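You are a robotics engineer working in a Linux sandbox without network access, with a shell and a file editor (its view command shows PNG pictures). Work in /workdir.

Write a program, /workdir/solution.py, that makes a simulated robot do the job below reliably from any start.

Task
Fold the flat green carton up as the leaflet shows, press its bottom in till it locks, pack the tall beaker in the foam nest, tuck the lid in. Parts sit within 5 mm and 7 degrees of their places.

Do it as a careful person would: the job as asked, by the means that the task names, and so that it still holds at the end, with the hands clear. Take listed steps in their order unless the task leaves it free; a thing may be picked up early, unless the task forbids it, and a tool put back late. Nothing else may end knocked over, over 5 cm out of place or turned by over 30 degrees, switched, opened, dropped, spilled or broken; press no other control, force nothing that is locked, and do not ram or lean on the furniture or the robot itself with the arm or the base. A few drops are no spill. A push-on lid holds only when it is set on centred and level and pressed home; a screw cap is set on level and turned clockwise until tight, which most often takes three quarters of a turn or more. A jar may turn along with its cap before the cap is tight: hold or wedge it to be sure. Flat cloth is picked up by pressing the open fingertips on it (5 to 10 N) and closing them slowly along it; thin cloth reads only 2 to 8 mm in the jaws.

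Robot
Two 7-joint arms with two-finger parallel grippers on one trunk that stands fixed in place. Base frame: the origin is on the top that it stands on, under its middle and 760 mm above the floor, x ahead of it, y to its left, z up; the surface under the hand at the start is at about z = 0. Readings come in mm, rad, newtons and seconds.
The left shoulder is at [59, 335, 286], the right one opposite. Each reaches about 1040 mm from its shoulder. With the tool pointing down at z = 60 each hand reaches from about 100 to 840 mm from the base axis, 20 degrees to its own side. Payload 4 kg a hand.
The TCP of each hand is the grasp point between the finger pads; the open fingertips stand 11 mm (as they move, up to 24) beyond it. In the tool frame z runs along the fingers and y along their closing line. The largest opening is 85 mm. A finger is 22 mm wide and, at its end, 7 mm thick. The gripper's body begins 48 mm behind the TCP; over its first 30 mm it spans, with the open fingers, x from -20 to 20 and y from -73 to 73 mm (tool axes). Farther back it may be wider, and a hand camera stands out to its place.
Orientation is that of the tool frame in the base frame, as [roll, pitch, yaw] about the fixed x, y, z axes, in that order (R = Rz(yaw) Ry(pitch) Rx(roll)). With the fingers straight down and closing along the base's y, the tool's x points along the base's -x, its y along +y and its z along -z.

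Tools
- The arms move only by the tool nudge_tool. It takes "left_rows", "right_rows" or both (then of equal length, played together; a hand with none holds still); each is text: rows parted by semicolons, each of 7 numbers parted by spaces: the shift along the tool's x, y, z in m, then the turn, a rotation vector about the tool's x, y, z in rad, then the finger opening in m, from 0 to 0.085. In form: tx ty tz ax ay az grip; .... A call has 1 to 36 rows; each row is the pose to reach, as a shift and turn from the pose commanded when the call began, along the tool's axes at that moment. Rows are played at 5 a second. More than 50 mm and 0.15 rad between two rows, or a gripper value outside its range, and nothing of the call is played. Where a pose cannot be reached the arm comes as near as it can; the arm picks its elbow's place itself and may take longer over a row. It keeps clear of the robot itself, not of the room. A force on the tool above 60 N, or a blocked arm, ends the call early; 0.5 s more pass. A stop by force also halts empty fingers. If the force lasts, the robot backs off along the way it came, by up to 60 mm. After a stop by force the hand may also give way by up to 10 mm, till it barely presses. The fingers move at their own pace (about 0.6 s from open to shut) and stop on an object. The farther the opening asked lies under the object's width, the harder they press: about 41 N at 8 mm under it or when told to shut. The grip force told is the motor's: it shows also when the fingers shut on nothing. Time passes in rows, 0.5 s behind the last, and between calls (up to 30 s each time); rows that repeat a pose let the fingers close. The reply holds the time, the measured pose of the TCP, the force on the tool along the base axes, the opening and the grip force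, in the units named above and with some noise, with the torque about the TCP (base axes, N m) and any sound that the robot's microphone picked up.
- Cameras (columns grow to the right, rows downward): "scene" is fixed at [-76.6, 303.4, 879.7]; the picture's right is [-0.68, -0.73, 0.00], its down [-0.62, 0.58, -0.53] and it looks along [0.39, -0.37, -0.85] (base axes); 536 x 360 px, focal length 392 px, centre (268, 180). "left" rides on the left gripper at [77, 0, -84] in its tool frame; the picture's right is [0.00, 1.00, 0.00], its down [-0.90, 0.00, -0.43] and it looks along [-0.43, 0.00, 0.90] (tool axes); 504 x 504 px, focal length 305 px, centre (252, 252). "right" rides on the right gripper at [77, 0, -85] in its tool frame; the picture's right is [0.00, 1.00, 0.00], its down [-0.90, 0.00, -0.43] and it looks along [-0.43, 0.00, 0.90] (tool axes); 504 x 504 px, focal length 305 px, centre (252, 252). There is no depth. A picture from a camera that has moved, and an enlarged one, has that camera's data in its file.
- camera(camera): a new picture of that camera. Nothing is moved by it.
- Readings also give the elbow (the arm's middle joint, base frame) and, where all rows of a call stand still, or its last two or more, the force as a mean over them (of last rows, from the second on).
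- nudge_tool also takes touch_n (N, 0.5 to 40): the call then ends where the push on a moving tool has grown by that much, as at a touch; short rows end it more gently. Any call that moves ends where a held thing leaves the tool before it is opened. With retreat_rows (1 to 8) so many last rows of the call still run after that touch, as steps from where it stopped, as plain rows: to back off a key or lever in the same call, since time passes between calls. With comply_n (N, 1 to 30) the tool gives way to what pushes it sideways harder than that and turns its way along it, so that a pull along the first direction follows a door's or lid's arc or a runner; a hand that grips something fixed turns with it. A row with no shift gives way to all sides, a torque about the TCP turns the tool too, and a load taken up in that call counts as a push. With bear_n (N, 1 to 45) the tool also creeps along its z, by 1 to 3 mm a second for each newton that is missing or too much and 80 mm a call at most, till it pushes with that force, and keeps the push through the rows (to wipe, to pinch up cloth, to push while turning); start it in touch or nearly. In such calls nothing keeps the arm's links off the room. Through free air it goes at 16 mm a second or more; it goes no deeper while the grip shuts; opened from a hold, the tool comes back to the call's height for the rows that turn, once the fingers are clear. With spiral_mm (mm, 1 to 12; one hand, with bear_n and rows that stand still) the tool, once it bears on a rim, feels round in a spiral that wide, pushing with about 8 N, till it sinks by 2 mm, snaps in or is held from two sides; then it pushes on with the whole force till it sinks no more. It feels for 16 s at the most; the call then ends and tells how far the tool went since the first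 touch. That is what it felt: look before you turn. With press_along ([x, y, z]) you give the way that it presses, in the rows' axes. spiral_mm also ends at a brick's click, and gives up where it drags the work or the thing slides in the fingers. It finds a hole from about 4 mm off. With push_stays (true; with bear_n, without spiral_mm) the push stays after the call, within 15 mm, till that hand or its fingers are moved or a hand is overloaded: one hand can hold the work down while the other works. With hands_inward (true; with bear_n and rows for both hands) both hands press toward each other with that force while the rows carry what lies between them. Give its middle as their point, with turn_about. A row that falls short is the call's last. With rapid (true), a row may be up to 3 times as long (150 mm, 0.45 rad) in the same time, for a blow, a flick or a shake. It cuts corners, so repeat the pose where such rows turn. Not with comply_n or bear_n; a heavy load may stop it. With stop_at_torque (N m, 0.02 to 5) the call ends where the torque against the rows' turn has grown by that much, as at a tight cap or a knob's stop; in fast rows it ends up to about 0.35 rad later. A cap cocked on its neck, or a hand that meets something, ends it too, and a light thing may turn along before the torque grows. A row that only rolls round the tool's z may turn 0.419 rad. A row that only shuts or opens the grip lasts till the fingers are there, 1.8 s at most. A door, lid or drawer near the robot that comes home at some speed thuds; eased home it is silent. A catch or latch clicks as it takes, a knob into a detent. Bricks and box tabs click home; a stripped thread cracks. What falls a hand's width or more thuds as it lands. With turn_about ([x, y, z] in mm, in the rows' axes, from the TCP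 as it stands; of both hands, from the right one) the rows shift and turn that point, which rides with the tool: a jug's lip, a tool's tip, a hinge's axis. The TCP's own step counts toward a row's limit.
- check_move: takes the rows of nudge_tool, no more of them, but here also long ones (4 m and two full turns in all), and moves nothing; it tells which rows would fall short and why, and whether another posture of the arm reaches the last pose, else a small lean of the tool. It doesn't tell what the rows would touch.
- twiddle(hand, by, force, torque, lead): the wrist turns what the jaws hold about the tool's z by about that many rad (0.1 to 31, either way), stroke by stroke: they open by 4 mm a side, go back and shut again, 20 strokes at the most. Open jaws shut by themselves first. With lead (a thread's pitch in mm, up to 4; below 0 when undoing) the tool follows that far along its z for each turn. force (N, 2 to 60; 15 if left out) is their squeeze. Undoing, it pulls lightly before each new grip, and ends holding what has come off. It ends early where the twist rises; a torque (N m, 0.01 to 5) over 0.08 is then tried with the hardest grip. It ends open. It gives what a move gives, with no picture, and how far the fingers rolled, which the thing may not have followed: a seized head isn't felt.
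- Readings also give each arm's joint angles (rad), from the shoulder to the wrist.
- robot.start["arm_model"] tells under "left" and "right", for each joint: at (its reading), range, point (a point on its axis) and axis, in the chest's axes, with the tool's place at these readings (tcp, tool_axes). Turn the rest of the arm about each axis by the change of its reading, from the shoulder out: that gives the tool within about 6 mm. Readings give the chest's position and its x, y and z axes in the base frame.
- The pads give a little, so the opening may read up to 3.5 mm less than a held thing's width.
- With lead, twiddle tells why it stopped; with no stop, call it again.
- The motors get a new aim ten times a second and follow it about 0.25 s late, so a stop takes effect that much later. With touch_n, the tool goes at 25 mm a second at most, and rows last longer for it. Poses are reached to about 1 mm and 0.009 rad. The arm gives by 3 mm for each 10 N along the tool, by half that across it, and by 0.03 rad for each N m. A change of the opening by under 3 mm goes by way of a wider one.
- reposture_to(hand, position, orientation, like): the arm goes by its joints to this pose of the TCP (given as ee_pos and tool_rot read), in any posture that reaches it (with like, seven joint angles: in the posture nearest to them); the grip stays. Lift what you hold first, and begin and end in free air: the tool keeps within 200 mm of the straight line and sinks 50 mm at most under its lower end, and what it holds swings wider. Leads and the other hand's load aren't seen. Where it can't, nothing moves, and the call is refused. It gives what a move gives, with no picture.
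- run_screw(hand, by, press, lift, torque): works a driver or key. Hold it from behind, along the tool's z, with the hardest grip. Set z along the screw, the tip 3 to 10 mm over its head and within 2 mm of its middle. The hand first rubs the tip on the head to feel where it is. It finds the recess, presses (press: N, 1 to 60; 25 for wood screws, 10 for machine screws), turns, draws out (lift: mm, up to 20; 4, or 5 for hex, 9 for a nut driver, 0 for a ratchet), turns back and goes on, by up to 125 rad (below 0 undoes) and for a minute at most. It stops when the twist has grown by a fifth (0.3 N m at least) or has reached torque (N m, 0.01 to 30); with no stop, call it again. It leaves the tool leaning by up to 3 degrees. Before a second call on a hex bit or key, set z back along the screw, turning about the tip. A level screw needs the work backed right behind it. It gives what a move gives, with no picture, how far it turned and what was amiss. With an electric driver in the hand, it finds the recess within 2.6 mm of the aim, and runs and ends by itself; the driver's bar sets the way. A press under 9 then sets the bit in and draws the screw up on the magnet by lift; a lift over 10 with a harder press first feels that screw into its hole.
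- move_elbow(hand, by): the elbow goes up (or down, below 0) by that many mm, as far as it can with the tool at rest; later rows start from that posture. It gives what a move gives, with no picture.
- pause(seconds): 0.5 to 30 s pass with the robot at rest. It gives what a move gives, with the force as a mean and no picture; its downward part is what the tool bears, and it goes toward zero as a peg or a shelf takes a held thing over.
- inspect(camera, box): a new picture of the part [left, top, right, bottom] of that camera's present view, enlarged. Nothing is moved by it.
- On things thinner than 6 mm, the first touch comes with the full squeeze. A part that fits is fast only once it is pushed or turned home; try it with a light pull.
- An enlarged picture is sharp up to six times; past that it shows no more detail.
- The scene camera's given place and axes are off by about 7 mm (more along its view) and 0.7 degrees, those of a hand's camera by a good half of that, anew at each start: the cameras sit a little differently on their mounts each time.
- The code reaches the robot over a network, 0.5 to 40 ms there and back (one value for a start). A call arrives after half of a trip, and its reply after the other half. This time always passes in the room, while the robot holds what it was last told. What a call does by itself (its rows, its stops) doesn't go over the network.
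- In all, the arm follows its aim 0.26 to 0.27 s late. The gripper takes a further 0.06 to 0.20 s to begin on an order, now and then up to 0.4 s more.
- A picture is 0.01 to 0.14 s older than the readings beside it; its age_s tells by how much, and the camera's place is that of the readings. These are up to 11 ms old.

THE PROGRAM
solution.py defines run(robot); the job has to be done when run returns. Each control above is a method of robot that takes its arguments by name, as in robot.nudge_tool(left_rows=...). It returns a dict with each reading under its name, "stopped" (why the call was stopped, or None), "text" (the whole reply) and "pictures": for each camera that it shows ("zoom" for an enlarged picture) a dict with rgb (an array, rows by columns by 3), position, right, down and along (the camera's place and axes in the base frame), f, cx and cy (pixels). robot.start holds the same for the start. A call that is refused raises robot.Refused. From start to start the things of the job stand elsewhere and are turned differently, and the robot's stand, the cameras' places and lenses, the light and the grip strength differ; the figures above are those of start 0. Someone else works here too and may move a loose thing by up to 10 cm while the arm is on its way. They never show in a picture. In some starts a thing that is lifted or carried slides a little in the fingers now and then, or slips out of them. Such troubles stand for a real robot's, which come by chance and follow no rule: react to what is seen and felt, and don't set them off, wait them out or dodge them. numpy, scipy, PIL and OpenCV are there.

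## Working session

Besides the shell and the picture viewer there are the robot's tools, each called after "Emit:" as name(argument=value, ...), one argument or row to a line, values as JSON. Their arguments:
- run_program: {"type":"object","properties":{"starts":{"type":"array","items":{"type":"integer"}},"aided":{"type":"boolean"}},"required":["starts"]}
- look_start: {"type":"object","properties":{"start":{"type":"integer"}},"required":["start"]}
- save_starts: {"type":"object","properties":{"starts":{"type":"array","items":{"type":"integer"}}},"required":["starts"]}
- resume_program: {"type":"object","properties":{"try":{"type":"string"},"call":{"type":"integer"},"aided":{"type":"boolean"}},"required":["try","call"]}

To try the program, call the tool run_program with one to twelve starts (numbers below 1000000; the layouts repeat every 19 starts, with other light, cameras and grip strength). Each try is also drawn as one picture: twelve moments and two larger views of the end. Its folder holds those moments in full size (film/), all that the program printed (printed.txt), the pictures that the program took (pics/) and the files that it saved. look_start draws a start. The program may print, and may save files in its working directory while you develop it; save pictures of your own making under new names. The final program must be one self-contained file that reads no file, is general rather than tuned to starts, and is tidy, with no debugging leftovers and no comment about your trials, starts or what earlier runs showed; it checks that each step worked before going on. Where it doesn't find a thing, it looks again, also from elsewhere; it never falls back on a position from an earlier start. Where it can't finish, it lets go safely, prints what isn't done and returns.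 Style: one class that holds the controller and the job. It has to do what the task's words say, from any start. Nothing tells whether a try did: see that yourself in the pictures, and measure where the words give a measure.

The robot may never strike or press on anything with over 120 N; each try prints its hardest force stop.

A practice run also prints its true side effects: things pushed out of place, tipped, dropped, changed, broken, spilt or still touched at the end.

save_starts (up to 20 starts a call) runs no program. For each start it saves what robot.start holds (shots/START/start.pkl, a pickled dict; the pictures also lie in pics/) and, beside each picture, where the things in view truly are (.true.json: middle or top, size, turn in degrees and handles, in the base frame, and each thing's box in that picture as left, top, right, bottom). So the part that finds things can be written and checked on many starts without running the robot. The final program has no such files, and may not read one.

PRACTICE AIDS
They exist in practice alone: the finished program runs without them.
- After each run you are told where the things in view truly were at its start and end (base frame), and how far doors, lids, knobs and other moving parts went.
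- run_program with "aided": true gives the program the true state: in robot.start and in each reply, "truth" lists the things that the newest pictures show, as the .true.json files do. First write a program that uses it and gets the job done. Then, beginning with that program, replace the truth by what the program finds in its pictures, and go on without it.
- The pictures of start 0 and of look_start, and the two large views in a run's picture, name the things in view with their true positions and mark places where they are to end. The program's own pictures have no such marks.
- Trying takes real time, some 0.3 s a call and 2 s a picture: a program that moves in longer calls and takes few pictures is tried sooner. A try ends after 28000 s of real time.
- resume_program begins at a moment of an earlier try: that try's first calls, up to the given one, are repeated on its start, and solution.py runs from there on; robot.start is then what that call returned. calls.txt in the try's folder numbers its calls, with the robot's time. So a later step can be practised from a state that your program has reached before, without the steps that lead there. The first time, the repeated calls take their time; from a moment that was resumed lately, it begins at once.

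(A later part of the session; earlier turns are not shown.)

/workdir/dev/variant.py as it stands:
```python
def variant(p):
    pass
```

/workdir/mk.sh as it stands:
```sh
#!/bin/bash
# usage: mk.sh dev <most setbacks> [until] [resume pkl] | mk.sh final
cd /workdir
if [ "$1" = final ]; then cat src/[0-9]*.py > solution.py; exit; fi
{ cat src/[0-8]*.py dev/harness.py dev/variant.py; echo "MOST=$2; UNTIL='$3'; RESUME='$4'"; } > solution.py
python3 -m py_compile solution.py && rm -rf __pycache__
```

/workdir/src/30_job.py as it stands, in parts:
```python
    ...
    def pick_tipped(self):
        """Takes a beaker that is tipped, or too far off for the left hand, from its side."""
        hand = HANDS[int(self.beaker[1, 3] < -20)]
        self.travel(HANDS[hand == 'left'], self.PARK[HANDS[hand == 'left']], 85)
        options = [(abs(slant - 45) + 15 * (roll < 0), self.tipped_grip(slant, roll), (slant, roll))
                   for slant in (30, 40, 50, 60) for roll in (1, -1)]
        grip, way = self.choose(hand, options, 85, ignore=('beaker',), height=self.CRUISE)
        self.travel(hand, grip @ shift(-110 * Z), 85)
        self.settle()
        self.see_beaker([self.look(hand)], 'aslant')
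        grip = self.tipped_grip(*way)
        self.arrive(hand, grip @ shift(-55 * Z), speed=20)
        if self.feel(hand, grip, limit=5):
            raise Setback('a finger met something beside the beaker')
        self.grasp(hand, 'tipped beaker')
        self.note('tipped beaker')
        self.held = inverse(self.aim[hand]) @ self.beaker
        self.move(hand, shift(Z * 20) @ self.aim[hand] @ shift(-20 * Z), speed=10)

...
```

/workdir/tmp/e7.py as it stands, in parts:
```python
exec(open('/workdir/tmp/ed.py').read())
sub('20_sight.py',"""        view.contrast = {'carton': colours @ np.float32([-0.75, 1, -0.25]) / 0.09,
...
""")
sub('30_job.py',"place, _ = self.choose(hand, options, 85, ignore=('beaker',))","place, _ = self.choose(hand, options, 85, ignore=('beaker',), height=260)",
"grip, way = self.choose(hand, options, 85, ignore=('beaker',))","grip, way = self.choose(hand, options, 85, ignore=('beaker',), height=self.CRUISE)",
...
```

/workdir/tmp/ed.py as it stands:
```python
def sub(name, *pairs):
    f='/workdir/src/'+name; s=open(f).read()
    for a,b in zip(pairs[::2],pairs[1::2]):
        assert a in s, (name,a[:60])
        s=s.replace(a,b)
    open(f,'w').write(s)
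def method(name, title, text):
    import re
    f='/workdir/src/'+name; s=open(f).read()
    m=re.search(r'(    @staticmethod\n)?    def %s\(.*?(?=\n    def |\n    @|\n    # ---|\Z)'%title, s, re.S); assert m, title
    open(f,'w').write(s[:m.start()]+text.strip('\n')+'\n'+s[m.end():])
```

```bash
cd /workdir && export OMP_NUM_THREADS=1 OPENBLAS_NUM_THREADS=1; cat tmp/mock.py | head -70; python3 - <<'E'
exec(open('/workdir/tmp/ed.py').read())
sub('30_job.py',"for slant in (30, 40, 50, 60) for roll in (1, -1)]","for slant in (30, 40, 50, 60, 70, 80, 90) for roll in (1, -1)]")
E
python3 tmp/mock.py 27 37 45 49 52 | cut -c1-300
```

```text
# kinematic dry run of the job on the saved layouts
exec(open('/workdir/tmp/k.py').read())
import traceback
class Mock:
    class Refused(Exception): pass
    def __init__(s,k):
        s.start=pickle.load(open(f'/workdir/shots/{k}/start.pkl','rb')); s.k=Packer(SimpleNamespace(start=s.start))
        s.q={h:s.k.joints(h) for h in HANDS}; s.pose=dict(s.k.aim); s.g={h:85. for h in HANDS}; s.t=0; s.msgs=[]; s.step=''; s.n=0; s.dy=max(0,truths(k).get('foam nest',{'centre':[0,0]})['centre'][1]+60); s.op=dict(s.g)
    def reply(s,stopped=None):
        r=dict(t=s.t,stopped=stopped,text=''); s.n+=1
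        for h in HANDS:
            r.update({h+'_ee_pos':s.pose[h][:3,3].tolist(),h+'_tool_rot':Rotation.from_matrix(s.pose[h][:3,:3]).as_euler('xyz').tolist(),h+'_wrist_force':[0,0,0],h+'_opening':s.op[h],h+'_finger_force':0,h+'_joint angles':s.q[h].tolist()})
        return r
    def say(s,m):
        m=s.step+':'+m
        if not any(x[:len(s.step)+8]==m[:len(s.step)+8] for x in s.msgs): s.msgs.append(m)
    def nudge_tool(s,**kw):
        for h in HANDS:
            if h+'_rows' not in kw: continue
            R=np.array([[float(x) for x in r.split()] for r in kw[h+'_rows'].split(';')]); assert len(R)<=36
            P=[s.pose[h]@shift(r[:3]*1000)@spin(np.degrees(r[3:6])) for r in R]
            for a,b in zip([s.pose[h]]+P,P):
                assert np.linalg.norm((a-b)[:3,3])<50 and np.linalg.norm(turn_of(inverse(a)@b))<8.59
                s.q[h],m=s.k.follow(h,s.q[h],[b])
                if m<0.0: s.say(f'{h[0]}limit {m:.2f} {b[:3,3].round()} q{np.argmax(abs(s.q[h])/[3.05,2.2,3.05,2.53,3.05,2.04,3.05])+1}')
                pts=s.k.chain(h,s.q[h])[1]
                if pts[:,1].max()>520+s.dy: s.say(f'{h[0]}window {pts[:,1].max():.0f}')
            s.pose[h]=P[-1]; g=R[-1,6]*1000; assert 0<=R[:,6].min() and R[:,6].max()<=.085
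            if abs(g-s.g[h])>.1: s.op[h]={(48,15):26,(42,8):16,(80,48):56,(85,48):56 if s.step=='pick_tipped' else 48,(5,0):3 if s.step=='squeeze_tuck' else 0}.get((round(s.g[h]),round(g)),g)
            s.g[h]=g
        s.t+=len(R)*.2+.5
        if kw.get('touch_n')==5 and s.step=='insert_beaker': return s.reply('force')
        return s.reply('force' if kw.get('touch_n')==4 and s.step=='pick_carton' else None)
    def pause(s,seconds): s.t+=seconds; return s.reply()
    def move_elbow(s,hand,by):
        for _ in range(40): s.q[hand]=s.q[hand]+s.k.joint_step(hand,s.q[hand],s.pose[hand],rise=.4)[0]
        s.t+=2; return s.reply()
    def reposture_to(s,hand,position,orientation,like=None):
        s.say(f'{hand[0]}REPOSTURE {np.round(position)}'); s.pose[hand]=shift(position); s.pose[hand][:3,:3]=Rotation.from_euler('xyz',orientation).as_matrix(); s.q[hand]=np.array(like); s.t+=14; return s.reply()
class Dry(Packer):
    def look(s,h): s.looks+=1; return SimpleNamespace(hand=h)
    def balance(s,v): pass
    def calibrate(s,v): pass
    def develop(s,v): return v
    def free_table(s,v):
        T=s.TABLE; yb=s.T.get('beaker board',{'centre':[0,s.nest[1,3]-20]})['centre'][1]
        f=(T[...,0]<555)&(T[...,1]>yb+65)&(T[...,1]<yb+430)|inside(s.FOOTPRINT*1.04,carried(inverse(s.carton.pose),T)[...,:2])
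        return cv2.distanceTransform(np.uint8(f),cv2.DIST_L2,5)*5
    def find_things(s,v):
        T=s.T; t=T.get('green beaker carton',dict(centre=[210,190,0],yaw=0))
        s.carton=SimpleNamespace(pose=shift(t['centre'])@spin(Z*t['yaw'])@shift(96.8,0,8),angles=dict(tube=4,notched=0,hook1=0,hook2=0,tongue=0,dust1=0,dust2=0,lid=0,tuck=0))
        n=T.get('foam nest',dict(centre=[200,-50,32],yaw=10)); s.nest=shift(n['centre'])@spin(Z*n['yaw'])
        b=T.get('tall beaker',dict(centre=[350,-50,54],tilt=0)); s.beaker=shift(b['centre'])@spin(Z*b.get('yaw',0)*(b['tilt']==90))@spin(Y*b['tilt'])
        if b['tilt']>20 and False: s.beaker=shift(340,-100,54)
    def see_carton(s,v,mode,*g):
        if g: s.carton.angles.update(g[{'fold_bottom':len(g)//3 if len(g)==3 and len(g[0])==1 else len(g)==2}.get(s.robot.step,0)])
    def see_packed(s,v,kind): s.packed.append(kind); setattr(s,kind,s.box(0,0,-94,aimed(Y,Z)))
    def see_nest(s,*a,**k): pass
    def see_beaker(s,*a,**k): pass
    def develop(s,v,h=None): return v
    def plan_pick(s,w):
        o=Packer.plan_pick(s,w); s.robot.msgs.append('%d,%d,%d,%d'%(*o[0][:2],o[1],o[2])); return o
    def perform(s,step):
        s.robot.step=step.__name__
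        try: step()
        except Setback as e: s.robot.msgs.append(s.robot.step+' SETBACK '+str(e)); raise KeyboardInterrupt
def randomise(T,seed):
    g=np.random.default_rng(seed); T=dict(T); n=T.get('foam nest',dict(centre=[200,-50,32])); c=T.get('green beaker carton',dict(centre=[210,190,0],yaw=0))
    mid=carried(shift(c['centre'])@spin(Z*c['yaw']),(40,20,0))+np.r_[g.uniform(-25,25,2),0]; yaw=g.uniform(-180,180)
    T['green beaker carton']=dict(centre=mid-carried(spin(Z*yaw),(40,20,0)),yaw=yaw)
27 True 375 cpu4 [349  87] 90 160 stand_beaker:llimit -0.09 [292 -67 60.] q6 | pick_beaker:llimit -0.24 [283 -83 105.] q6 | pick_beaker:lREPOSTURE [325 -10 300.]
37 True 363 cpu4 [ 336 -164] 90 -141 stand_beaker:rlimit -0.00 [ 325 -151 260.] q7 | stand_beaker:rREPOSTURE [ 380 -400 400.]
45 False 262 cpu2 [357 -95] 90 62 pick_carton:llimit -0.01 [458 323 120.] q7 | pick_carton:lREPOSTURE [390 110 420.] | pick_beaker SETBACK the left arm finds no way to reach there
49 True 383 cpu5 [ 429 -160] 90 -140 stand_beaker:rREPOSTURE [227 115 260.] | stand_beaker:rlimit -0.01 [166 150 300.] q6
52 True 383 cpu5 [331  37] 90 161 insert_nest:llimit -0.00 [332 325 176.] q4 | stand_beaker:llimit -0.11 [ 270 -109  77.] q6 | pick_beaker:llimit -0.14 [ 270 -109 111.] q6 | pick_beaker:lREPOSTURE [310 -40 300.]
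```

```bash
cd /workdir && ./mk.sh dev 6 && tail -1 solution.py && cat tmp/lg.sh
```

```text
MOST=6; UNTIL=''; RESUME=''
#!/bin/bash
# lg.sh run from to width [exclude regex]: compact log
sed -n "/^${2:-survey}/,/^${3:-zzz}/p" /workdir/runs/$1/log.txt | sed -E 's/ +/ /g; s/\[ /[/g; s/ \]/]/g; s/\.0([],) ])/\1/g; s/\. / /g; s/\.\]/]/g; s/-0([] ])/0\1/g; s/notched=/n=/; s/hook([12])/h\1/g; s/tongue=/tg=/; s/dust([12])/d\1/g; s/the commanded pose.*//; s/stopped in row/row/; s/ t[0-9]+ / /; s/, /,/g; s/\[-?0(\.[0-9])? -?0(\.[0-9])? -?0(\.[0-9])? ?\]/0/g; s/ (h1|h2|n|tg)=90//g; s/ tube=(89|90)//; s/ cart / /; s/standing/st/; s/moved 0 //; s/ call ([0-9]+) t .*/ \1/; s/ op [0-9. ]+/ /' | sed -E "s/ F 0 0 ?/ /" | grep -Ev "${5:-zzzz}" | cut -c1-${4:-170}
```

Emit:
run_program(
  starts=[2013,2014,2015,2016,2017,2018,2019,2020],
)

```text
start 2013: the program ran to its end; ended at 511 s after 297 calls; force stops 0; side effects: none; picture: runs/043_start2013/film.png
truly, at the start (base frame, mm): green beaker carton middle [424.0, 188.0, 0.0], turned 6.0 degrees; foam nest middle [211.0, -56.0, 32.0], turned 115.0 degrees; tall beaker middle [467.0, -102.0, 46.0], turned -108.0 degrees; tuck flap middle [607.0, 213.0, 235.0], turned to 63.0 degrees (shut 90.0, open 0.0); front wall middle [611.0, 213.0, 178.0], turned to 89.9 degrees (shut 0.0, open 90.0); lid middle [660.0, 213.0, 242.0], turned to 87.2 degrees (shut 90.0, open -15.0); other side wall middle [662.0, 267.0, 180.0], turned to 89.9 degrees (shut 0.0, open 90.0); tuck flap middle [613.0, 217.0, 111.0], turned to 58.0 degrees (shut 90.0, open 0.0); tuck flap middle [620.0, 335.0, 133.0], turned to 86.0 degrees (shut 90.0, open 0.0); notched bottom flap middle [641.0, 213.0, 122.0], turned to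 89.9 degrees (shut 90.0, open 0.0); side wall middle [660.0, 158.0, 179.0], turned to 89.9 degrees (shut 0.0, open 90.0); second dust flap middle [664.0, 251.0, 119.0], turned to 89.9 degrees (shut 90.0, open 0.0); other side wall middle [666.0, 151.0, 179.0], turned to 89.9 degrees (shut 0.0, open 90.0); tuck flap middle [620.0, 96.0, 267.0], turned to 87.0 degrees (shut 90.0, open 0.0); first dust flap middle [665.0, 299.0, 121.0], turned to 84.5 degrees (shut 90.0, open 0.0); lid middle [667.0, 217.0, 120.0], turned to 90.1 degrees (shut 90.0, open -15.0)
truly, at the end (base frame, mm): green beaker carton middle [386.0, 157.0, 60.0], turned 178.0 degrees; green beaker carton lid middle [387.0, 207.0, 120.0], turned to 90.0 degrees (shut 90.0, open 0.0); green beaker carton first dust flap middle [352.0, 211.0, 119.0], turned to 89.7 degrees (shut 90.0, open 0.0); green beaker carton tuck flap middle [388.0, 254.0, 110.0], turned to 97.7 degrees (shut 90.0, open 0.0); green beaker carton front wall middle [387.0, 257.0, 58.0], turned to 89.3 degrees (shut 90.0, open 4.0); front wall middle [611.0, 213.0, 178.0], turned to 89.9 degrees (shut 0.0, open 90.0); green beaker carton side wall middle [332.0, 209.0, 59.0], turned to 89.3 degrees (shut 90.0, open 4.0); green beaker carton other side wall middle [441.0, 206.0, 59.0], turned to 89.3 degrees (shut 90.0, open 4.0); front wall middle [616.0, 96.0, 178.0], turned to 89.9 degrees (shut 0.0, open 90.0); tuck flap middle [613.0, 217.0, 111.0], turned to 58.0 degrees (shut 90.0, open 0.0); green beaker carton notched bottom flap middle [386.0, 227.0, 3.0], turned to 89.8 degrees (shut 90.0, open 0.0); boxed beaker leaflet middle [586.0, -253.0, 124.0], turned -90.0 degrees; tuck flap middle [622.0, -21.0, 270.0], turned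 to 78.0 degrees (shut 90.0, open 0.0); lid middle [669.0, 96.0, 258.0], turned to 68.5 degrees (shut 90.0, open -15.0); notched bottom flap middle [641.0, 213.0, 122.0], turned to 89.9 degrees (shut 90.0, open 0.0); other side wall middle [666.0, 151.0, 179.0], turned to 89.9 degrees (shut 0.0, open 90.0)
truly, parts that move: tuck flap turns from 90 (shut) to 0 (open) degrees: 63 at the start, 63 to 63 on the way, 63 at the end; front wall turns from 0 (shut) to 90 (open) degrees: 89.9 at the start, 89.9 to 90 on the way, 89.9 at the end; lid turns from 90 (shut) to -15 (open) degrees: 87.2 at the start, 87.2 to 87.2 on the way, 87.2 at the end; other side wall turns from 0 (shut) to 90 (open) degrees: 89.9 at the start, 89.9 to 89.9 on the way, 89.9 at the end; tuck flap turns from 90 (shut) to 0 (open) degrees: 58 at the start, 58 to 58 on the way, 58 at the end; tuck flap turns from 90 (shut) to 0 (open) degrees: 86 at the start, 86 to 86 on the way, 86 at the end; notched bottom flap turns from 90 (shut) to 0 (open) degrees: 89.9 at the start, 89.8 to 89.9 on the way, 89.9 at the end; side wall turns from 0 (shut) to 90 (open) degrees: 89.9 at the start, 89.9 to 90 on the way, 90 at the end
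stand beaker: the right hand was stopped: a row fell short
squeeze tuck: the left hand was stopped: a row fell short

start 2014: the program ran to its end; ended at 393 s after 221 calls; force stops 0; side effects: none; picture: runs/043_start2014/film.png
truly, at the start (base frame, mm): green beaker carton middle [248.0, 69.0, 0.0], turned 44.0 degrees; foam nest middle [198.0, -94.0, 32.0], turned -68.0 degrees; tall beaker middle [344.0, -71.0, 54.0], turned -138.0 degrees; tuck flap middle [557.0, 163.0, 235.0], turned to 63.0 degrees (shut 90.0, open 0.0); second dust flap middle [608.0, 197.0, 239.0], turned to 88.5 degrees (shut 90.0, open 0.0); front wall middle [561.0, 163.0, 178.0], turned to 89.9 degrees (shut 0.0, open 90.0); other side wall middle [611.0, 217.0, 180.0], turned to 89.9 degrees (shut 0.0, open 90.0); lid middle [610.0, 163.0, 242.0], turned to 87.2 degrees (shut 90.0, open -15.0); tuck flap middle [570.0, 285.0, 133.0], turned to 86.0 degrees (shut 90.0, open 0.0); tuck flap middle [572.0, -71.0, 270.0], turned to 78.0 degrees (shut 90.0, open 0.0); tuck flap middle [563.0, 167.0, 111.0], turned to 58.0 degrees (shut 90.0, open 0.0); first dust flap middle [615.0, 249.0, 121.0], turned to 84.5 degrees (shut 90.0, open 0.0); lid middle [620.0, 283.0, 131.0], turned to 76.5 degrees (shut 90.0, open -15.0); notched bottom flap middle [591.0, 163.0, 122.0], turned to 89.9 degrees (shut 90.0, open 0.0); second dust flap middle [614.0, 201.0, 119.0], turned to 89.9 degrees (shut 90.0, open 0.0); first dust flap middle [614.0, -106.0, 242.0], turned to 80.0 degrees (shut 90.0, open 0.0)
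truly, at the end (base frame, mm): tuck flap middle [557.0, 163.0, 235.0], turned to 63.0 degrees (shut 90.0, open 0.0); green beaker carton lid middle [387.0, 209.0, 120.0], turned to 90.0 degrees (shut 90.0, open 0.0); green beaker carton first dust flap middle [352.0, 214.0, 119.0], turned to 89.7 degrees (shut 90.0, open 0.0); green beaker carton tuck flap middle [390.0, 256.0, 110.0], turned to 97.2 degrees (shut 90.0, open 0.0); front wall middle [561.0, 163.0, 178.0], turned to 89.9 degrees (shut 0.0, open 90.0); lid middle [610.0, 163.0, 242.0], turned to 87.2 degrees (shut 90.0, open -15.0); tuck flap middle [570.0, 285.0, 133.0], turned to 86.0 degrees (shut 90.0, open 0.0); green beaker carton front wall middle [388.0, 259.0, 58.0], turned to 89.3 degrees (shut 90.0, open 4.0); other side wall middle [611.0, 217.0, 180.0], turned to 89.9 degrees (shut 0.0, open 90.0); green beaker carton side wall middle [332.0, 212.0, 59.0], turned to 89.3 degrees (shut 90.0, open 4.0); green beaker carton other side wall middle [441.0, 206.0, 59.0], turned to 89.3 degrees (shut 90.0, open 4.0); tuck flap middle [570.0, 46.0, 267.0], turned to 87.0 degrees (shut 90.0, open 0.0); tuck flap middle [563.0, 167.0, 111.0], turned to 58.0 degrees (shut 90.0, open 0.0); second dust flap middle [613.0, 81.0, 242.0], turned to 80.0 degrees (shut 90.0, open 0.0); notched bottom flap middle [591.0, 163.0, 122.0], turned to 89.9 degrees (shut 90.0, open 0.0); lid middle [620.0, 283.0, 131.0], turned to 76.5 degrees (shut 90.0, open -15.0)
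truly, parts that move: tuck flap turns from 90 (shut) to 0 (open) degrees: 63 at the start, 63 to 63 on the way, 63 at the end; second dust flap turns from 90 (shut) to 0 (open) degrees: 88.5 at the start, 88.5 to 88.5 on the way, 88.5 at the end; front wall turns from 0 (shut) to 90 (open) degrees: 89.9 at the start, 89.9 to 90 on the way, 89.9 at the end; other side wall turns from 0 (shut) to 90 (open) degrees: 89.9 at the start, 89.9 to 90 on the way, 89.9 at the end; lid turns from 90 (shut) to -15 (open) degrees: 87.2 at the start, 87.2 to 87.2 on the way, 87.2 at the end; tuck flap turns from 90 (shut) to 0 (open) degrees: 86 at the start, 86 to 86 on the way, 86 at the end; tuck flap turns from 90 (shut) to 0 (open) degrees: 78 at the start, 78 to 78 on the way, 78 at the end; tuck flap turns from 90 (shut) to 0 (open) degrees: 58 at the start, 58 to 58 on the way, 58 at the end

start 2015: the program ran to its end; ended at 438 s after 242 calls; force stops 0; side effects: none; picture: runs/043_start2015/film.png
truly, at the start (base frame, mm): green beaker carton middle [335.0, 315.0, 0.0], turned -149.0 degrees; foam nest middle [159.0, 25.0, 32.0], turned -32.0 degrees; tall beaker middle [333.0, -46.0, 54.0], turned 85.0 degrees; tuck flap middle [568.0, 501.0, 141.0], turned to 87.0 degrees (shut 90.0, open 0.0); tuck flap middle [570.0, 385.0, 133.0], turned to 86.0 degrees (shut 90.0, open 0.0); lid middle [618.0, 499.0, 135.0], turned to 72.0 degrees (shut 90.0, open -15.0); tuck flap middle [572.0, 29.0, 270.0], turned to 78.0 degrees (shut 90.0, open 0.0); first dust flap middle [611.0, 465.0, 121.0], turned to 82.0 degrees (shut 90.0, open 0.0); tuck flap middle [570.0, 146.0, 267.0], turned to 87.0 degrees (shut 90.0, open 0.0); second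 dust flap middle [614.0, 534.0, 121.0], turned to 82.0 degrees (shut 90.0, open 0.0); front wall middle [568.0, 29.0, 178.0], turned to 90.0 degrees (shut 0.0, open 90.0); second dust flap middle [616.0, 418.0, 121.0], turned to 84.5 degrees (shut 90.0, open 0.0); lid middle [620.0, 383.0, 131.0], turned to 76.5 degrees (shut 90.0, open -15.0); front wall middle [566.0, 146.0, 178.0], turned to 89.9 degrees (shut 0.0, open 90.0); second dust flap middle [608.0, 297.0, 239.0], turned to 88.5 degrees (shut 90.0, open 0.0); other side wall middle [612.0, 317.0, 180.0], turned to 89.9 degrees (shut 0.0, open 90.0)
truly, at the end (base frame, mm): tuck flap middle [557.0, 263.0, 235.0], turned to 63.0 degrees (shut 90.0, open 0.0); green beaker carton lid middle [388.0, 212.0, 120.0], turned to 90.0 degrees (shut 90.0, open 0.0); green beaker carton first dust flap middle [353.0, 216.0, 119.0], turned to 89.8 degrees (shut 90.0, open 0.0); green beaker carton tuck flap middle [388.0, 259.0, 110.0], turned to 98.9 degrees (shut 90.0, open 0.0); tuck flap middle [570.0, 146.0, 267.0], turned to 87.0 degrees (shut 90.0, open 0.0); front wall middle [561.0, 263.0, 178.0], turned to 89.9 degrees (shut 0.0, open 90.0); lid middle [610.0, 263.0, 242.0], turned to 87.2 degrees (shut 90.0, open -15.0); front wall middle [566.0, 146.0, 178.0], turned to 89.9 degrees (shut 0.0, open 90.0); lid middle [619.0, 146.0, 258.0], turned to 68.5 degrees (shut 90.0, open -15.0); green beaker carton front wall middle [387.0, 262.0, 58.0], turned to 89.3 degrees (shut 90.0, open 4.0); side wall middle [610.0, 208.0, 179.0], turned to 89.9 degrees (shut 0.0, open 90.0); green beaker carton side wall middle [332.0, 213.0, 59.0], turned to 89.3 degrees (shut 90.0, open 4.0); green beaker carton other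 side wall middle [442.0, 212.0, 59.0], turned to 89.3 degrees (shut 90.0, open 4.0); other side wall middle [612.0, 317.0, 180.0], turned to 89.9 degrees (shut 0.0, open 90.0); other side wall middle [616.0, 201.0, 179.0], turned to 89.9 degrees (shut 0.0, open 90.0); first dust flap middle [613.0, 111.0, 242.0], turned to 80.0 degrees (shut 90.0, open 0.0)
truly, parts that move: tuck flap turns from 90 (shut) to 0 (open) degrees: 87 at the start, 87 to 87 on the way, 87 at the end; tuck flap turns from 90 (shut) to 0 (open) degrees: 86 at the start, 86 to 86 on the way, 86 at the end; lid turns from 90 (shut) to -15 (open) degrees: 72 at the start, 72 to 72 on the way, 72 at the end; tuck flap turns from 90 (shut) to 0 (open) degrees: 78 at the start, 78 to 78 on the way, 78 at the end; first dust flap turns from 90 (shut) to 0 (open) degrees: 82 at the start, 80 to 82 on the way, 80 at the end; tuck flap turns from 90 (shut) to 0 (open) degrees: 87 at the start, 87 to 87 on the way, 87 at the end; second dust flap turns from 90 (shut) to 0 (open) degrees: 82 at the start, 82 to 82 on the way, 82 at the end; front wall turns from 0 (shut) to 90 (open) degrees: 90 at the start, 90 to 90 on the way, 90 at the end

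start 2016: the program ran to its end; ended at 397 s after 223 calls; force stops 0; side effects: none; picture: runs/043_start2016/film.png
truly, at the start (base frame, mm): green beaker carton middle [291.0, 129.0, 0.0], turned 38.0 degrees; tall beaker middle [418.0, -169.0, 54.0], turned -132.0 degrees; tuck flap middle [622.0, -121.0, 270.0], turned to 78.0 degrees (shut 90.0, open 0.0); first dust flap middle [664.0, -156.0, 242.0], turned to 80.0 degrees (shut 90.0, open 0.0); front wall middle [618.0, -121.0, 178.0], turned to 90.0 degrees (shut 0.0, open 90.0); tuck flap middle [607.0, 113.0, 235.0], turned to 63.0 degrees (shut 90.0, open 0.0); side wall middle [667.0, -176.0, 179.0], turned to 90.0 degrees (shut 0.0, open 90.0); front wall middle [611.0, 113.0, 178.0], turned to 89.9 degrees (shut 0.0, open 90.0); tuck flap middle [612.0, -115.0, 111.0], turned to 58.0 degrees (shut 90.0, open 0.0); notched bottom flap middle [648.0, -121.0, 123.0], turned to 89.8 degrees (shut 90.0, open 0.0); tuck flap middle [620.0, -4.0, 267.0], turned to 87.0 degrees (shut 90.0, open 0.0); lid middle [660.0, 113.0, 242.0], turned to 87.2 degrees (shut 90.0, open -15.0); other side wall middle [669.0, -67.0, 179.0], turned to 90.0 degrees (shut 0.0, open 90.0); side wall middle [666.0, -59.0, 179.0], turned to 89.9 degrees (shut 0.0, open 90.0); boxed beaker leaflet middle [585.0, -353.0, 124.0], turned -90.0 degrees; lid middle [666.0, -115.0, 120.0], turned to 90.1 degrees (shut 90.0, open -15.0)
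truly, at the end (base frame, mm): green beaker carton middle [386.0, 129.0, 60.0], turned 175.0 degrees; green beaker carton lid middle [390.0, 178.0, 120.0], turned to 90.0 degrees (shut 90.0, open 0.0); green beaker carton first dust flap middle [355.0, 184.0, 119.0], turned to 89.7 degrees (shut 90.0, open 0.0); green beaker carton tuck flap middle [393.0, 225.0, 110.0], turned to 97.7 degrees (shut 90.0, open 0.0); tuck flap middle [607.0, 113.0, 235.0], turned to 63.0 degrees (shut 90.0, open 0.0); green beaker carton front wall middle [392.0, 228.0, 58.0], turned to 89.3 degrees (shut 90.0, open 4.0); green beaker carton side wall middle [334.0, 183.0, 59.0], turned to 89.3 degrees (shut 90.0, open 4.0); front wall middle [611.0, 113.0, 178.0], turned to 89.9 degrees (shut 0.0, open 90.0); lid middle [660.0, 113.0, 242.0], turned to 87.2 degrees (shut 90.0, open -15.0); other side wall middle [661.0, 167.0, 180.0], turned to 89.9 degrees (shut 0.0, open 90.0); tuck flap middle [618.0, 351.0, 141.0], turned to 87.0 degrees (shut 90.0, open 0.0); tuck flap middle [620.0, -4.0, 267.0], turned to 87.0 degrees (shut 90.0, open 0.0); tuck flap middle [613.0, 117.0, 111.0], turned to 58.0 degrees (shut 90.0, open 0.0); green beaker carton notched bottom flap middle [390.0, 198.0, 3.0], turned to 89.8 degrees (shut 90.0, open 0.0); second hooked bottom flap middle [323.0, 353.0, 38.0], turned to 3.6 degrees (shut 90.0, open 0.0); gift carton blank middle [400.0, 375.0, 38.0], turned -90.0 degrees
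truly, parts that move: tuck flap turns from 90 (shut) to 0 (open) degrees: 78 at the start, 78 to 78 on the way, 78 at the end; first dust flap turns from 90 (shut) to 0 (open) degrees: 80 at the start, 80 to 88.5 on the way, 80 at the end; front wall turns from 0 (shut) to 90 (open) degrees: 90 at the start, 90 to 90 on the way, 90 at the end; tuck flap turns from 90 (shut) to 0 (open) degrees: 63 at the start, 63 to 63 on the way, 63 at the end; side wall turns from 0 (shut) to 90 (open) degrees: 90 at the start, 90 to 90 on the way, 90 at the end; front wall turns from 0 (shut) to 90 (open) degrees: 89.9 at the start, 89.9 to 89.9 on the way, 89.9 at the end; tuck flap turns from 90 (shut) to 0 (open) degrees: 58 at the start, 58 to 58 on the way, 58 at the end; notched bottom flap turns from 90 (shut) to 0 (open) degrees: 89.8 at the start, 3.5 to 89.9 on the way, 89.8 at the end

start 2017: the program ran to its end; ended at 589 s after 354 calls; force stops 0; side effects: none; picture: runs/043_start2017/film.png
truly, at the start (base frame, mm): foam nest middle [241.0, -90.0, 32.0], turned -18.0 degrees; tall beaker middle [478.0, -95.0, 50.0], turned 85.0 degrees; tuck flap middle [607.0, 213.0, 235.0], turned to 63.0 degrees (shut 90.0, open 0.0); front wall middle [611.0, 213.0, 178.0], turned to 89.9 degrees (shut 0.0, open 90.0); lid middle [660.0, 213.0, 242.0], turned to 87.2 degrees (shut 90.0, open -15.0); tuck flap middle [620.0, 96.0, 267.0], turned to 87.0 degrees (shut 90.0, open 0.0); second dust flap middle [663.0, 131.0, 242.0], turned to 80.0 degrees (shut 90.0, open 0.0); other side wall middle [662.0, 267.0, 180.0], turned to 89.9 degrees (shut 0.0, open 90.0); front wall middle [616.0, 96.0, 178.0], turned to 89.9 degrees (shut 0.0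, open 90.0); side wall middle [660.0, 158.0, 179.0], turned to 89.9 degrees (shut 0.0, open 90.0); tuck flap middle [613.0, 217.0, 111.0], turned to 58.0 degrees (shut 90.0, open 0.0); other side wall middle [666.0, 151.0, 179.0], turned to 89.9 degrees (shut 0.0, open 90.0); notched bottom flap middle [641.0, 213.0, 122.0], turned to 89.9 degrees (shut 90.0, open 0.0); tuck flap middle [622.0, -21.0, 270.0], turned to 78.0 degrees (shut 90.0, open 0.0); lid middle [669.0, 96.0, 258.0], turned to 68.5 degrees (shut 90.0, open -15.0); tuck flap middle [620.0, 335.0, 133.0], turned to 86.0 degrees (shut 90.0, open 0.0)
truly, at the end (base frame, mm): green beaker carton middle [381.0, 160.0, 60.0], turned 176.0 degrees; green beaker carton lid middle [384.0, 209.0, 121.0], turned to 88.9 degrees (shut 90.0, open 0.0); green beaker carton first dust flap middle [349.0, 215.0, 119.0], turned to 89.2 degrees (shut 90.0, open 0.0); green beaker carton tuck flap middle [387.0, 257.0, 112.0], turned to 97.4 degrees (shut 90.0, open 0.0); tuck flap middle [607.0, 213.0, 235.0], turned to 63.0 degrees (shut 90.0, open 0.0); green beaker carton front wall middle [385.0, 259.0, 58.0], turned to 89.3 degrees (shut 90.0, open 4.0); front wall middle [611.0, 213.0, 178.0], turned to 89.9 degrees (shut 0.0, open 90.0); green beaker carton side wall middle [328.0, 213.0, 59.0], turned to 89.3 degrees (shut 90.0, open 4.0); green beaker carton other side wall middle [437.0, 206.0, 59.0], turned to 89.3 degrees (shut 90.0, open 4.0); tuck flap middle [620.0, 96.0, 267.0], turned to 87.0 degrees (shut 90.0, open 0.0); lid middle [660.0, 213.0, 242.0], turned to 87.2 degrees (shut 90.0, open -15.0); second dust flap middle [663.0, 131.0, 242.0], turned to 80.0 degrees (shut 90.0, open 0.0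); front wall middle [616.0, 96.0, 178.0], turned to 89.9 degrees (shut 0.0, open 90.0); tuck flap middle [613.0, 217.0, 111.0], turned to 58.0 degrees (shut 90.0, open 0.0); tuck flap middle [620.0, 335.0, 133.0], turned to 86.0 degrees (shut 90.0, open 0.0); green beaker carton notched bottom flap middle [384.0, 230.0, 3.0], turned to 89.8 degrees (shut 90.0, open 0.0)
truly, parts that move: tuck flap turns from 90 (shut) to 0 (open) degrees: 63 at the start, 63 to 63 on the way, 63 at the end; front wall turns from 0 (shut) to 90 (open) degrees: 89.9 at the start, 89.9 to 89.9 on the way, 89.9 at the end; lid turns from 90 (shut) to -15 (open) degrees: 87.2 at the start, 87.2 to 87.2 on the way, 87.2 at the end; tuck flap turns from 90 (shut) to 0 (open) degrees: 87 at the start, 87 to 87 on the way, 87 at the end; second dust flap turns from 90 (shut) to 0 (open) degrees: 80 at the start, 80 to 80 on the way, 80 at the end; other side wall turns from 0 (shut) to 90 (open) degrees: 89.9 at the start, 89.9 to 89.9 on the way, 89.9 at the end; front wall turns from 0 (shut) to 90 (open) degrees: 89.9 at the start, 89.9 to 89.9 on the way, 89.9 at the end; side wall turns from 0 (shut) to 90 (open) degrees: 89.9 at the start, 89.9 to 90 on the way, 90 at the end
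fold bottom: the bottom did not lock

start 2018: the program ran to its end; ended at 442 s after 247 calls; force stops 0; side effects: none; picture: runs/043_start2018/film.png
truly, at the start (base frame, mm): green beaker carton middle [346.0, 154.0, 0.0], turned -166.0 degrees; foam nest middle [189.0, -110.0, 32.0], turned 139.0 degrees; tall beaker middle [320.0, -261.0, 29.0], turned 2.0 degrees; tuck flap middle [557.0, 163.0, 235.0], turned to 63.0 degrees (shut 90.0, open 0.0); first dust flap middle [614.0, -106.0, 242.0], turned to 80.0 degrees (shut 90.0, open 0.0); side wall middle [617.0, -126.0, 179.0], turned to 90.0 degrees (shut 0.0, open 90.0); tuck flap middle [572.0, -71.0, 270.0], turned to 78.0 degrees (shut 90.0, open 0.0); front wall middle [568.0, -71.0, 178.0], turned to 90.0 degrees (shut 0.0, open 90.0); front wall middle [561.0, 163.0, 178.0], turned to 89.9 degrees (shut 0.0, open 90.0); lid middle [622.0, -72.0, 259.0], turned to 67.0 degrees (shut 90.0, open -15.0); boxed beaker leaflet middle [535.0, -303.0, 124.0], turned -90.0 degrees; lid middle [610.0, 163.0, 242.0], turned to 87.2 degrees (shut 90.0, open -15.0); tuck flap middle [570.0, 46.0, 267.0], turned to 87.0 degrees (shut 90.0, open 0.0); tuck flap middle [562.0, -65.0, 111.0], turned to 58.0 degrees (shut 90.0, open 0.0); second dust flap middle [616.0, -37.0, 242.0], turned to 80.0 degrees (shut 90.0, open 0.0); notched bottom flap middle [598.0, -71.0, 123.0], turned to 89.8 degrees (shut 90.0, open 0.0)
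truly, at the end (base frame, mm): tuck flap middle [557.0, 163.0, 235.0], turned to 63.0 degrees (shut 90.0, open 0.0); green beaker carton lid middle [390.0, 209.0, 120.0], turned to 89.9 degrees (shut 90.0, open 0.0); green beaker carton first dust flap middle [355.0, 214.0, 119.0], turned to 89.7 degrees (shut 90.0, open 0.0); green beaker carton tuck flap middle [391.0, 256.0, 110.0], turned to 98.6 degrees (shut 90.0, open 0.0); front wall middle [561.0, 163.0, 178.0], turned to 89.9 degrees (shut 0.0, open 90.0); lid middle [610.0, 163.0, 242.0], turned to 87.2 degrees (shut 90.0, open -15.0); tuck flap middle [570.0, 285.0, 133.0], turned to 86.0 degrees (shut 90.0, open 0.0); other side wall middle [611.0, 217.0, 180.0], turned to 89.9 degrees (shut 0.0, open 90.0); green beaker carton front wall middle [390.0, 259.0, 58.0], turned to 89.3 degrees (shut 90.0, open 4.0); green beaker carton side wall middle [335.0, 211.0, 59.0], turned to 89.3 degrees (shut 90.0, open 4.0); green beaker carton other side wall middle [444.0, 207.0, 59.0], turned to 89.3 degrees (shut 90.0, open 4.0); tuck flap middle [570.0, 46.0, 267.0], turned to 87.0 degrees (shut 90.0, open 0.0); tuck flap middle [563.0, 167.0, 111.0], turned to 58.0 degrees (shut 90.0, open 0.0); second dust flap middle [613.0, 81.0, 242.0], turned to 80.0 degrees (shut 90.0, open 0.0); notched bottom flap middle [591.0, 163.0, 122.0], turned to 89.9 degrees (shut 90.0, open 0.0); lid middle [620.0, 283.0, 131.0], turned to 76.5 degrees (shut 90.0, open -15.0)
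truly, parts that move: tuck flap turns from 90 (shut) to 0 (open) degrees: 63 at the start, 63 to 63 on the way, 63 at the end; first dust flap turns from 90 (shut) to 0 (open) degrees: 80 at the start, 80 to 80 on the way, 80 at the end; side wall turns from 0 (shut) to 90 (open) degrees: 90 at the start, 90 to 90 on the way, 90 at the end; tuck flap turns from 90 (shut) to 0 (open) degrees: 78 at the start, 78 to 78 on the way, 78 at the end; front wall turns from 0 (shut) to 90 (open) degrees: 90 at the start, 90 to 90 on the way, 90 at the end; front wall turns from 0 (shut) to 90 (open) degrees: 89.9 at the start, 89.9 to 89.9 on the way, 89.9 at the end; lid turns from 90 (shut) to -15 (open) degrees: 67 at the start, 67 to 67 on the way, 67 at the end; lid turns from 90 (shut) to -15 (open) degrees: 87.2 at the start, 87.2 to 87.2 on the way, 87.2 at the end

start 2019: the program ran to its end; ended at 267 s after 162 calls; force stops 0; side effects: none; picture: runs/043_start2019/film.png
truly, at the start (base frame, mm): green beaker carton middle [228.0, 299.0, 0.0], turned -160.0 degrees; foam nest middle [166.0, -10.0, 31.0], turned 175.0 degrees; tall beaker middle [323.0, 46.0, 54.0], turned -111.0 degrees; tuck flap middle [557.0, 313.0, 235.0], turned to 63.0 degrees (shut 90.0, open 0.0); tuck flap middle [572.0, 79.0, 270.0], turned to 78.0 degrees (shut 90.0, open 0.0); tuck flap middle [570.0, 435.0, 133.0], turned to 86.0 degrees (shut 90.0, open 0.0); second dust flap middle [608.0, 347.0, 239.0], turned to 88.5 degrees (shut 90.0, open 0.0); tuck flap middle [569.0, 551.0, 141.0], turned to 87.0 degrees (shut 90.0, open 0.0); front wall middle [561.0, 313.0, 178.0], turned to 89.9 degrees (shut 0.0, open 90.0); other side wall middle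 [612.0, 367.0, 180.0], turned to 89.9 degrees (shut 0.0, open 90.0); front wall middle [568.0, 79.0, 178.0], turned to 90.0 degrees (shut 0.0, open 90.0); lid middle [610.0, 313.0, 242.0], turned to 87.2 degrees (shut 90.0, open -15.0); lid middle [620.0, 433.0, 131.0], turned to 76.5 degrees (shut 90.0, open -15.0); first dust flap middle [615.0, 44.0, 242.0], turned to 80.0 degrees (shut 90.0, open 0.0); first dust flap middle [611.0, 515.0, 121.0], turned to 82.0 degrees (shut 90.0, open 0.0); lid middle [622.0, 78.0, 259.0], turned to 67.0 degrees (shut 90.0, open -15.0)
truly, at the end (base frame, mm): green beaker carton middle [413.0, 329.0, 0.0], turned -156.0 degrees; foam nest middle [166.0, -10.0, 31.0], turned 175.0 degrees; tall beaker middle [323.0, 46.0, 54.0], turned -111.0 degrees; tuck flap middle [570.0, 196.0, 267.0], turned to 87.0 degrees (shut 90.0, open 0.0); lid middle [619.0, 196.0, 258.0], turned to 68.5 degrees (shut 90.0, open -15.0); first dust flap middle [613.0, 161.0, 242.0], turned to 80.0 degrees (shut 90.0, open 0.0); front wall middle [566.0, 196.0, 178.0], turned to 89.9 degrees (shut 0.0, open 90.0); tuck flap middle [572.0, 79.0, 270.0], turned to 78.0 degrees (shut 90.0, open 0.0); white foam pad middle [725.0, 271.0, 336.0], turned -90.0 degrees; tuck flap middle [563.0, 317.0, 111.0], turned to 58.0 degrees (shut 90.0, open 0.0); white foam pad middle [727.0, 271.0, 296.0], turned -90.0 degrees; tuck flap middle [570.0, 435.0, 133.0], turned to 86.0 degrees (shut 90.0, open 0.0); white foam pad middle [726.0, 180.0, 336.0], turned -90.0 degrees; lid middle [622.0, 78.0, 259.0], turned to 67.0 degrees (shut 90.0, open -15.0); side wall middle [616.0, 141.0, 179.0], turned to 89.9 degrees (shut 0.0, open 90.0); tuck flap middle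 [562.0, 202.0, 111.0], turned to 58.0 degrees (shut 90.0, open 0.0)
truly, parts that move: tuck flap turns from 90 (shut) to 0 (open) degrees: 63 at the start, 63 to 63 on the way, 63 at the end; tuck flap turns from 90 (shut) to 0 (open) degrees: 78 at the start, 78 to 78 on the way, 78 at the end; tuck flap turns from 90 (shut) to 0 (open) degrees: 86 at the start, 86 to 86 on the way, 86 at the end; second dust flap turns from 90 (shut) to 0 (open) degrees: 88.5 at the start, 80 to 88.5 on the way, 80 at the end; tuck flap turns from 90 (shut) to 0 (open) degrees: 87 at the start, 87 to 87 on the way, 87 at the end; front wall turns from 0 (shut) to 90 (open) degrees: 89.9 at the start, 89.9 to 89.9 on the way, 89.9 at the end; other side wall turns from 0 (shut) to 90 (open) degrees: 89.9 at the start, 89.9 to 90 on the way, 90 at the end; front wall turns from 0 (shut) to 90 (open) degrees: 90 at the start, 90 to 90 on the way, 90 at the end
pick carton: the carton is not seen where it was
pick carton: the carton is not seen where it was
pick carton: the carton is not seen where it was
pick carton: the carton is not seen where it was
pick carton: the carton is not seen where it was
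Not done: fold the carton and lock its bottom; put the nest in; put the beaker in; tuck the lid in.

start 2020: the program ran to its end; ended at 420 s after 237 calls; force stops 0; side effects: none; picture: runs/043_start2020/film.png
truly, at the start (base frame, mm): green beaker carton middle [350.0, 368.0, 0.0], turned -94.0 degrees; foam nest middle [226.0, 38.0, 32.0], turned -139.0 degrees; tall beaker middle [389.0, 11.0, 54.0], turned 137.0 degrees; tuck flap middle [622.0, 79.0, 270.0], turned to 78.0 degrees (shut 90.0, open 0.0); gift carton blank middle [400.0, 575.0, 38.0], turned -90.0 degrees; front wall middle [618.0, 79.0, 178.0], turned to 90.0 degrees (shut 0.0, open 90.0); gift carton blank middle [387.0, 573.0, 33.0], turned -93.0 degrees; second hooked bottom flap middle [323.0, 553.0, 38.0], turned to 3.6 degrees (shut 90.0, open 0.0); beaker board middle [317.0, 34.0, 4.0], turned -77.0 degrees; gift carton blank middle [373.0, 568.0, 30.0], turned -98.0 degrees; bottom tongue flap middle [315.0, 574.0, 40.0], turned to -3.5 degrees (shut 90.0, open 0.0); second hooked bottom flap middle [320.0, 561.0, 35.0], turned to 3.2 degrees (shut 90.0, open 0.0); bottom tongue flap middle [312.0, 581.0, 37.0], turned to -3.7 degrees (shut 90.0, open 0.0); tuck flap middle [619.0, 551.0, 141.0], turned to 87.0 degrees (shut 90.0, open 0.0); second hooked bottom flap middle [309.0, 557.0, 31.0], turned to 2.5 degrees (shut 90.0, open 0.0); bottom tongue flap middle [302.0, 578.0, 34.0], turned to -3.7 degrees (shut 90.0, open 0.0)
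truly, at the end (base frame, mm): green beaker carton middle [385.0, 161.0, 60.0], turned 178.0 degrees; green beaker carton lid middle [386.0, 210.0, 120.0], turned to 90.0 degrees (shut 90.0, open 0.0); green beaker carton first dust flap middle [351.0, 215.0, 119.0], turned to 89.7 degrees (shut 90.0, open 0.0); green beaker carton tuck flap middle [387.0, 258.0, 110.0], turned to 97.4 degrees (shut 90.0, open 0.0); tuck flap middle [620.0, 196.0, 267.0], turned to 87.0 degrees (shut 90.0, open 0.0); tuck flap middle [607.0, 313.0, 235.0], turned to 63.0 degrees (shut 90.0, open 0.0); green beaker carton front wall middle [386.0, 260.0, 58.0], turned to 89.3 degrees (shut 90.0, open 4.0); green beaker carton side wall middle [331.0, 212.0, 59.0], turned to 89.3 degrees (shut 90.0, open 4.0); green beaker carton other side wall middle [440.0, 209.0, 59.0], turned to 89.3 degrees (shut 90.0, open 4.0); front wall middle [611.0, 313.0, 178.0], turned to 89.9 degrees (shut 0.0, open 90.0); front wall middle [616.0, 196.0, 178.0], turned to 89.9 degrees (shut 0.0, open 90.0); lid middle [660.0, 313.0, 242.0], turned to 87.2 degrees (shut 90.0, open -15.0); tuck flap middle [622.0, 79.0, 270.0], turned to 78.0 degrees (shut 90.0, open 0.0); lid middle [669.0, 196.0, 258.0], turned to 68.5 degrees (shut 90.0, open -15.0); first dust flap middle [663.0, 161.0, 242.0], turned to 80.0 degrees (shut 90.0, open 0.0); side wall middle [660.0, 258.0, 179.0], turned to 89.9 degrees (shut 0.0, open 90.0)
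truly, parts that move: tuck flap turns from 90 (shut) to 0 (open) degrees: 78 at the start, 78 to 78 on the way, 78 at the end; front wall turns from 0 (shut) to 90 (open) degrees: 90 at the start, 89.9 to 90 on the way, 89.9 at the end; second hooked bottom flap turns from 90 (shut) to 0 (open) degrees: 3.6 at the start, 3.6 to 3.6 on the way, 3.6 at the end; bottom tongue flap turns from 90 (shut) to 0 (open) degrees: -3.5 at the start, -3.5 to -3.5 on the way, -3.5 at the end; second hooked bottom flap turns from 90 (shut) to 0 (open) degrees: 3.2 at the start, 3.2 to 3.2 on the way, 3.2 at the end; bottom tongue flap turns from 90 (shut) to 0 (open) degrees: -3.7 at the start, -3.7 to -3.7 on the way, -3.7 at the end; tuck flap turns from 90 (shut) to 0 (open) degrees: 87 at the start, 87 to 87 on the way, 87 at the end; second hooked bottom flap turns from 90 (shut) to 0 (open) degrees: 2.5 at the start, 2.5 to 2.5 on the way, 2.5 at the end
```

```bash
cd /workdir; tmp/lg.sh 043_start2019 | head -40; echo; grep -B4 -A3 SETBACK runs/043_start2013/log.txt | cut -c1-260; echo; tmp/lg.sh 043_start2017 open_tube stand_box 200
```

```text
survey 0
 see c19 thin 0.66 0.75 0.71 0.60/126 0.59/125
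pick_carton 19
 plan (array([195.,30.,0]),1,0)
 see c30 lying 0.68/99 moved [7 4 0]
 plan (array([0.,0.,0]),1,-15)
 see c33 lying 0.48/22 moved 0
SETBACK c33 the carton is not seen where it was
recover 33
survey 35
 see c53 thin 0.71 0.99 0.86 0.73/139 0.73/139
pick_carton 53
 plan (array([0.,0.,0]),1,-15)
 see c58 lying 0.42/17 moved 0
SETBACK c58 the carton is not seen where it was
recover 58
survey 60
 see c79 thin 0.84 0.99 0.94 0.71/168 0.71/170
pick_carton 79
 plan (array([0.,0.,0]),1,-15)
 see c85 lying 0.47/22 moved 0
SETBACK c85 the carton is not seen where it was
recover 85
survey 87
 see c107 thin 0.75 0.88 0.77 0.62/107 0.62/106
pick_carton 107
 plan (array([0.,0.,0]),1,-15)
 see c112 lying 0.55/29 moved 0
SETBACK c112 the carton is not seen where it was
recover 112
survey 114
 see c134 thin 0.76 0.99 0.85 0.74/146 0.75/147
pick_carton 134
 plan (array([0.,0.,0]),1,-15)
 see c139 lying 0.56/30 moved 0
SETBACK c139 the carton is not seen where it was
recover 139
survey 141
 see c159 thin 0.86 0.99 0.93 0.68/157 0.68/157
recover 159

stand_beaker call 175 t 303.4
    see c184 beak aslant 0.64/19 moved [2. 0. 0.]
      call 185 nudge_tool ['right hand out of reach, approached as far as the arm can: row 4 (row 4: joint 4 at its end (1 is at the shoulder); short by 38.0 mm and 0.0 rad)']
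      SHORT [('right', [-0.93, 1.54, -1.21, 2.53, 0.64, -0.16, 1.18], array([318.6, -61.7, 186.9]))]
SETBACK c186 the right hand was stopped: a row fell short
recover call 186 t 328.0
survey call 188 t 331.2
    see c207 thin 0.91 0.85 0.64/117 0.64/117
--
    see c249 cart standing 0.97/183 0.79/127 0.76/118 moved [-1. -0.  0.] dust1=54 dust2=53
squeeze_tuck call 249 t 430.9
      call 250 nudge_tool ['left hand out of reach, approached as far as the arm can: row 14 (row 14: the arm would meet the other arm; short by 5.0 mm and 0.052 rad)']
      SHORT [('left', [0.69, 0.57, -0.38, 1.3, 0.48, 1.8, -1.09], array([381. ,  83.6, 300.4]))]
SETBACK c251 the left hand was stopped: a row fell short
recover call 251 t 435.8
      call 254 nudge_tool ['right hand out of reach, approached as far as the arm can: row 5 (row 5: the arm would meet the other arm; short by 15.0 mm and 0.0 rad)']
      SHORT [('right', [0.56, -0.08, 0.02, 1.78, -0.23, 1.31, 0.1], array([ 300.9, -108.5,  365.5]))]

open_tube 35
 see c41 lifted 0.95/332 moved [0 -2 -7]
 see c53 held 0.70/47 0.30/9 moved [3 -3 1] d1=-15
fold_bottom 55
 see c64 held 0.80/199 moved [1 0 -1]
 see c78 held 0.49/64 0.49/64 0.73/217 moved [1 -1 1] n=170
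 see c93 held 0.67/149 0.50/92 0.48/85 moved [-1 2 0] n=126 h1=91 h2=88
 see c105 held 0.66/117 0.78/100 moved [0 -1 0] n=114 h1=91 h2=88 tg=48
 see c117 held 0.66/129 0.79/106 n=127 h1=91 h2=85 tg=48
 see c129 held 0.66/114 0.81/113 n=112 h1=89 h2=86 tg=48
 see c141 held 0.64/109 0.77/99 n=113 h1=84 h2=85 tg=48
 see c153 held 0.67/128 0.80/105 moved [0 1 0] n=124 h1=84 h2=87 tg=48
SETBACK c153 the bottom did not lock
recover 153
fold_bottom 156
 see c165 held 0.70/136 moved 0
 see c177 held 0.62/104 0.74/90 n=113 h1=84 h2=86 tg=48
 see c189 held 0.64/133 0.77/101 moved [-1 0 0] n=133 h1=84 h2=88 tg=48
 see c201 held 0.61/102 0.78/101 n=119 h1=85 h2=87 tg=48
 see c213 held 0.63/84 0.80/104 h1=91 h2=91 tg=91
stand_box 213
```

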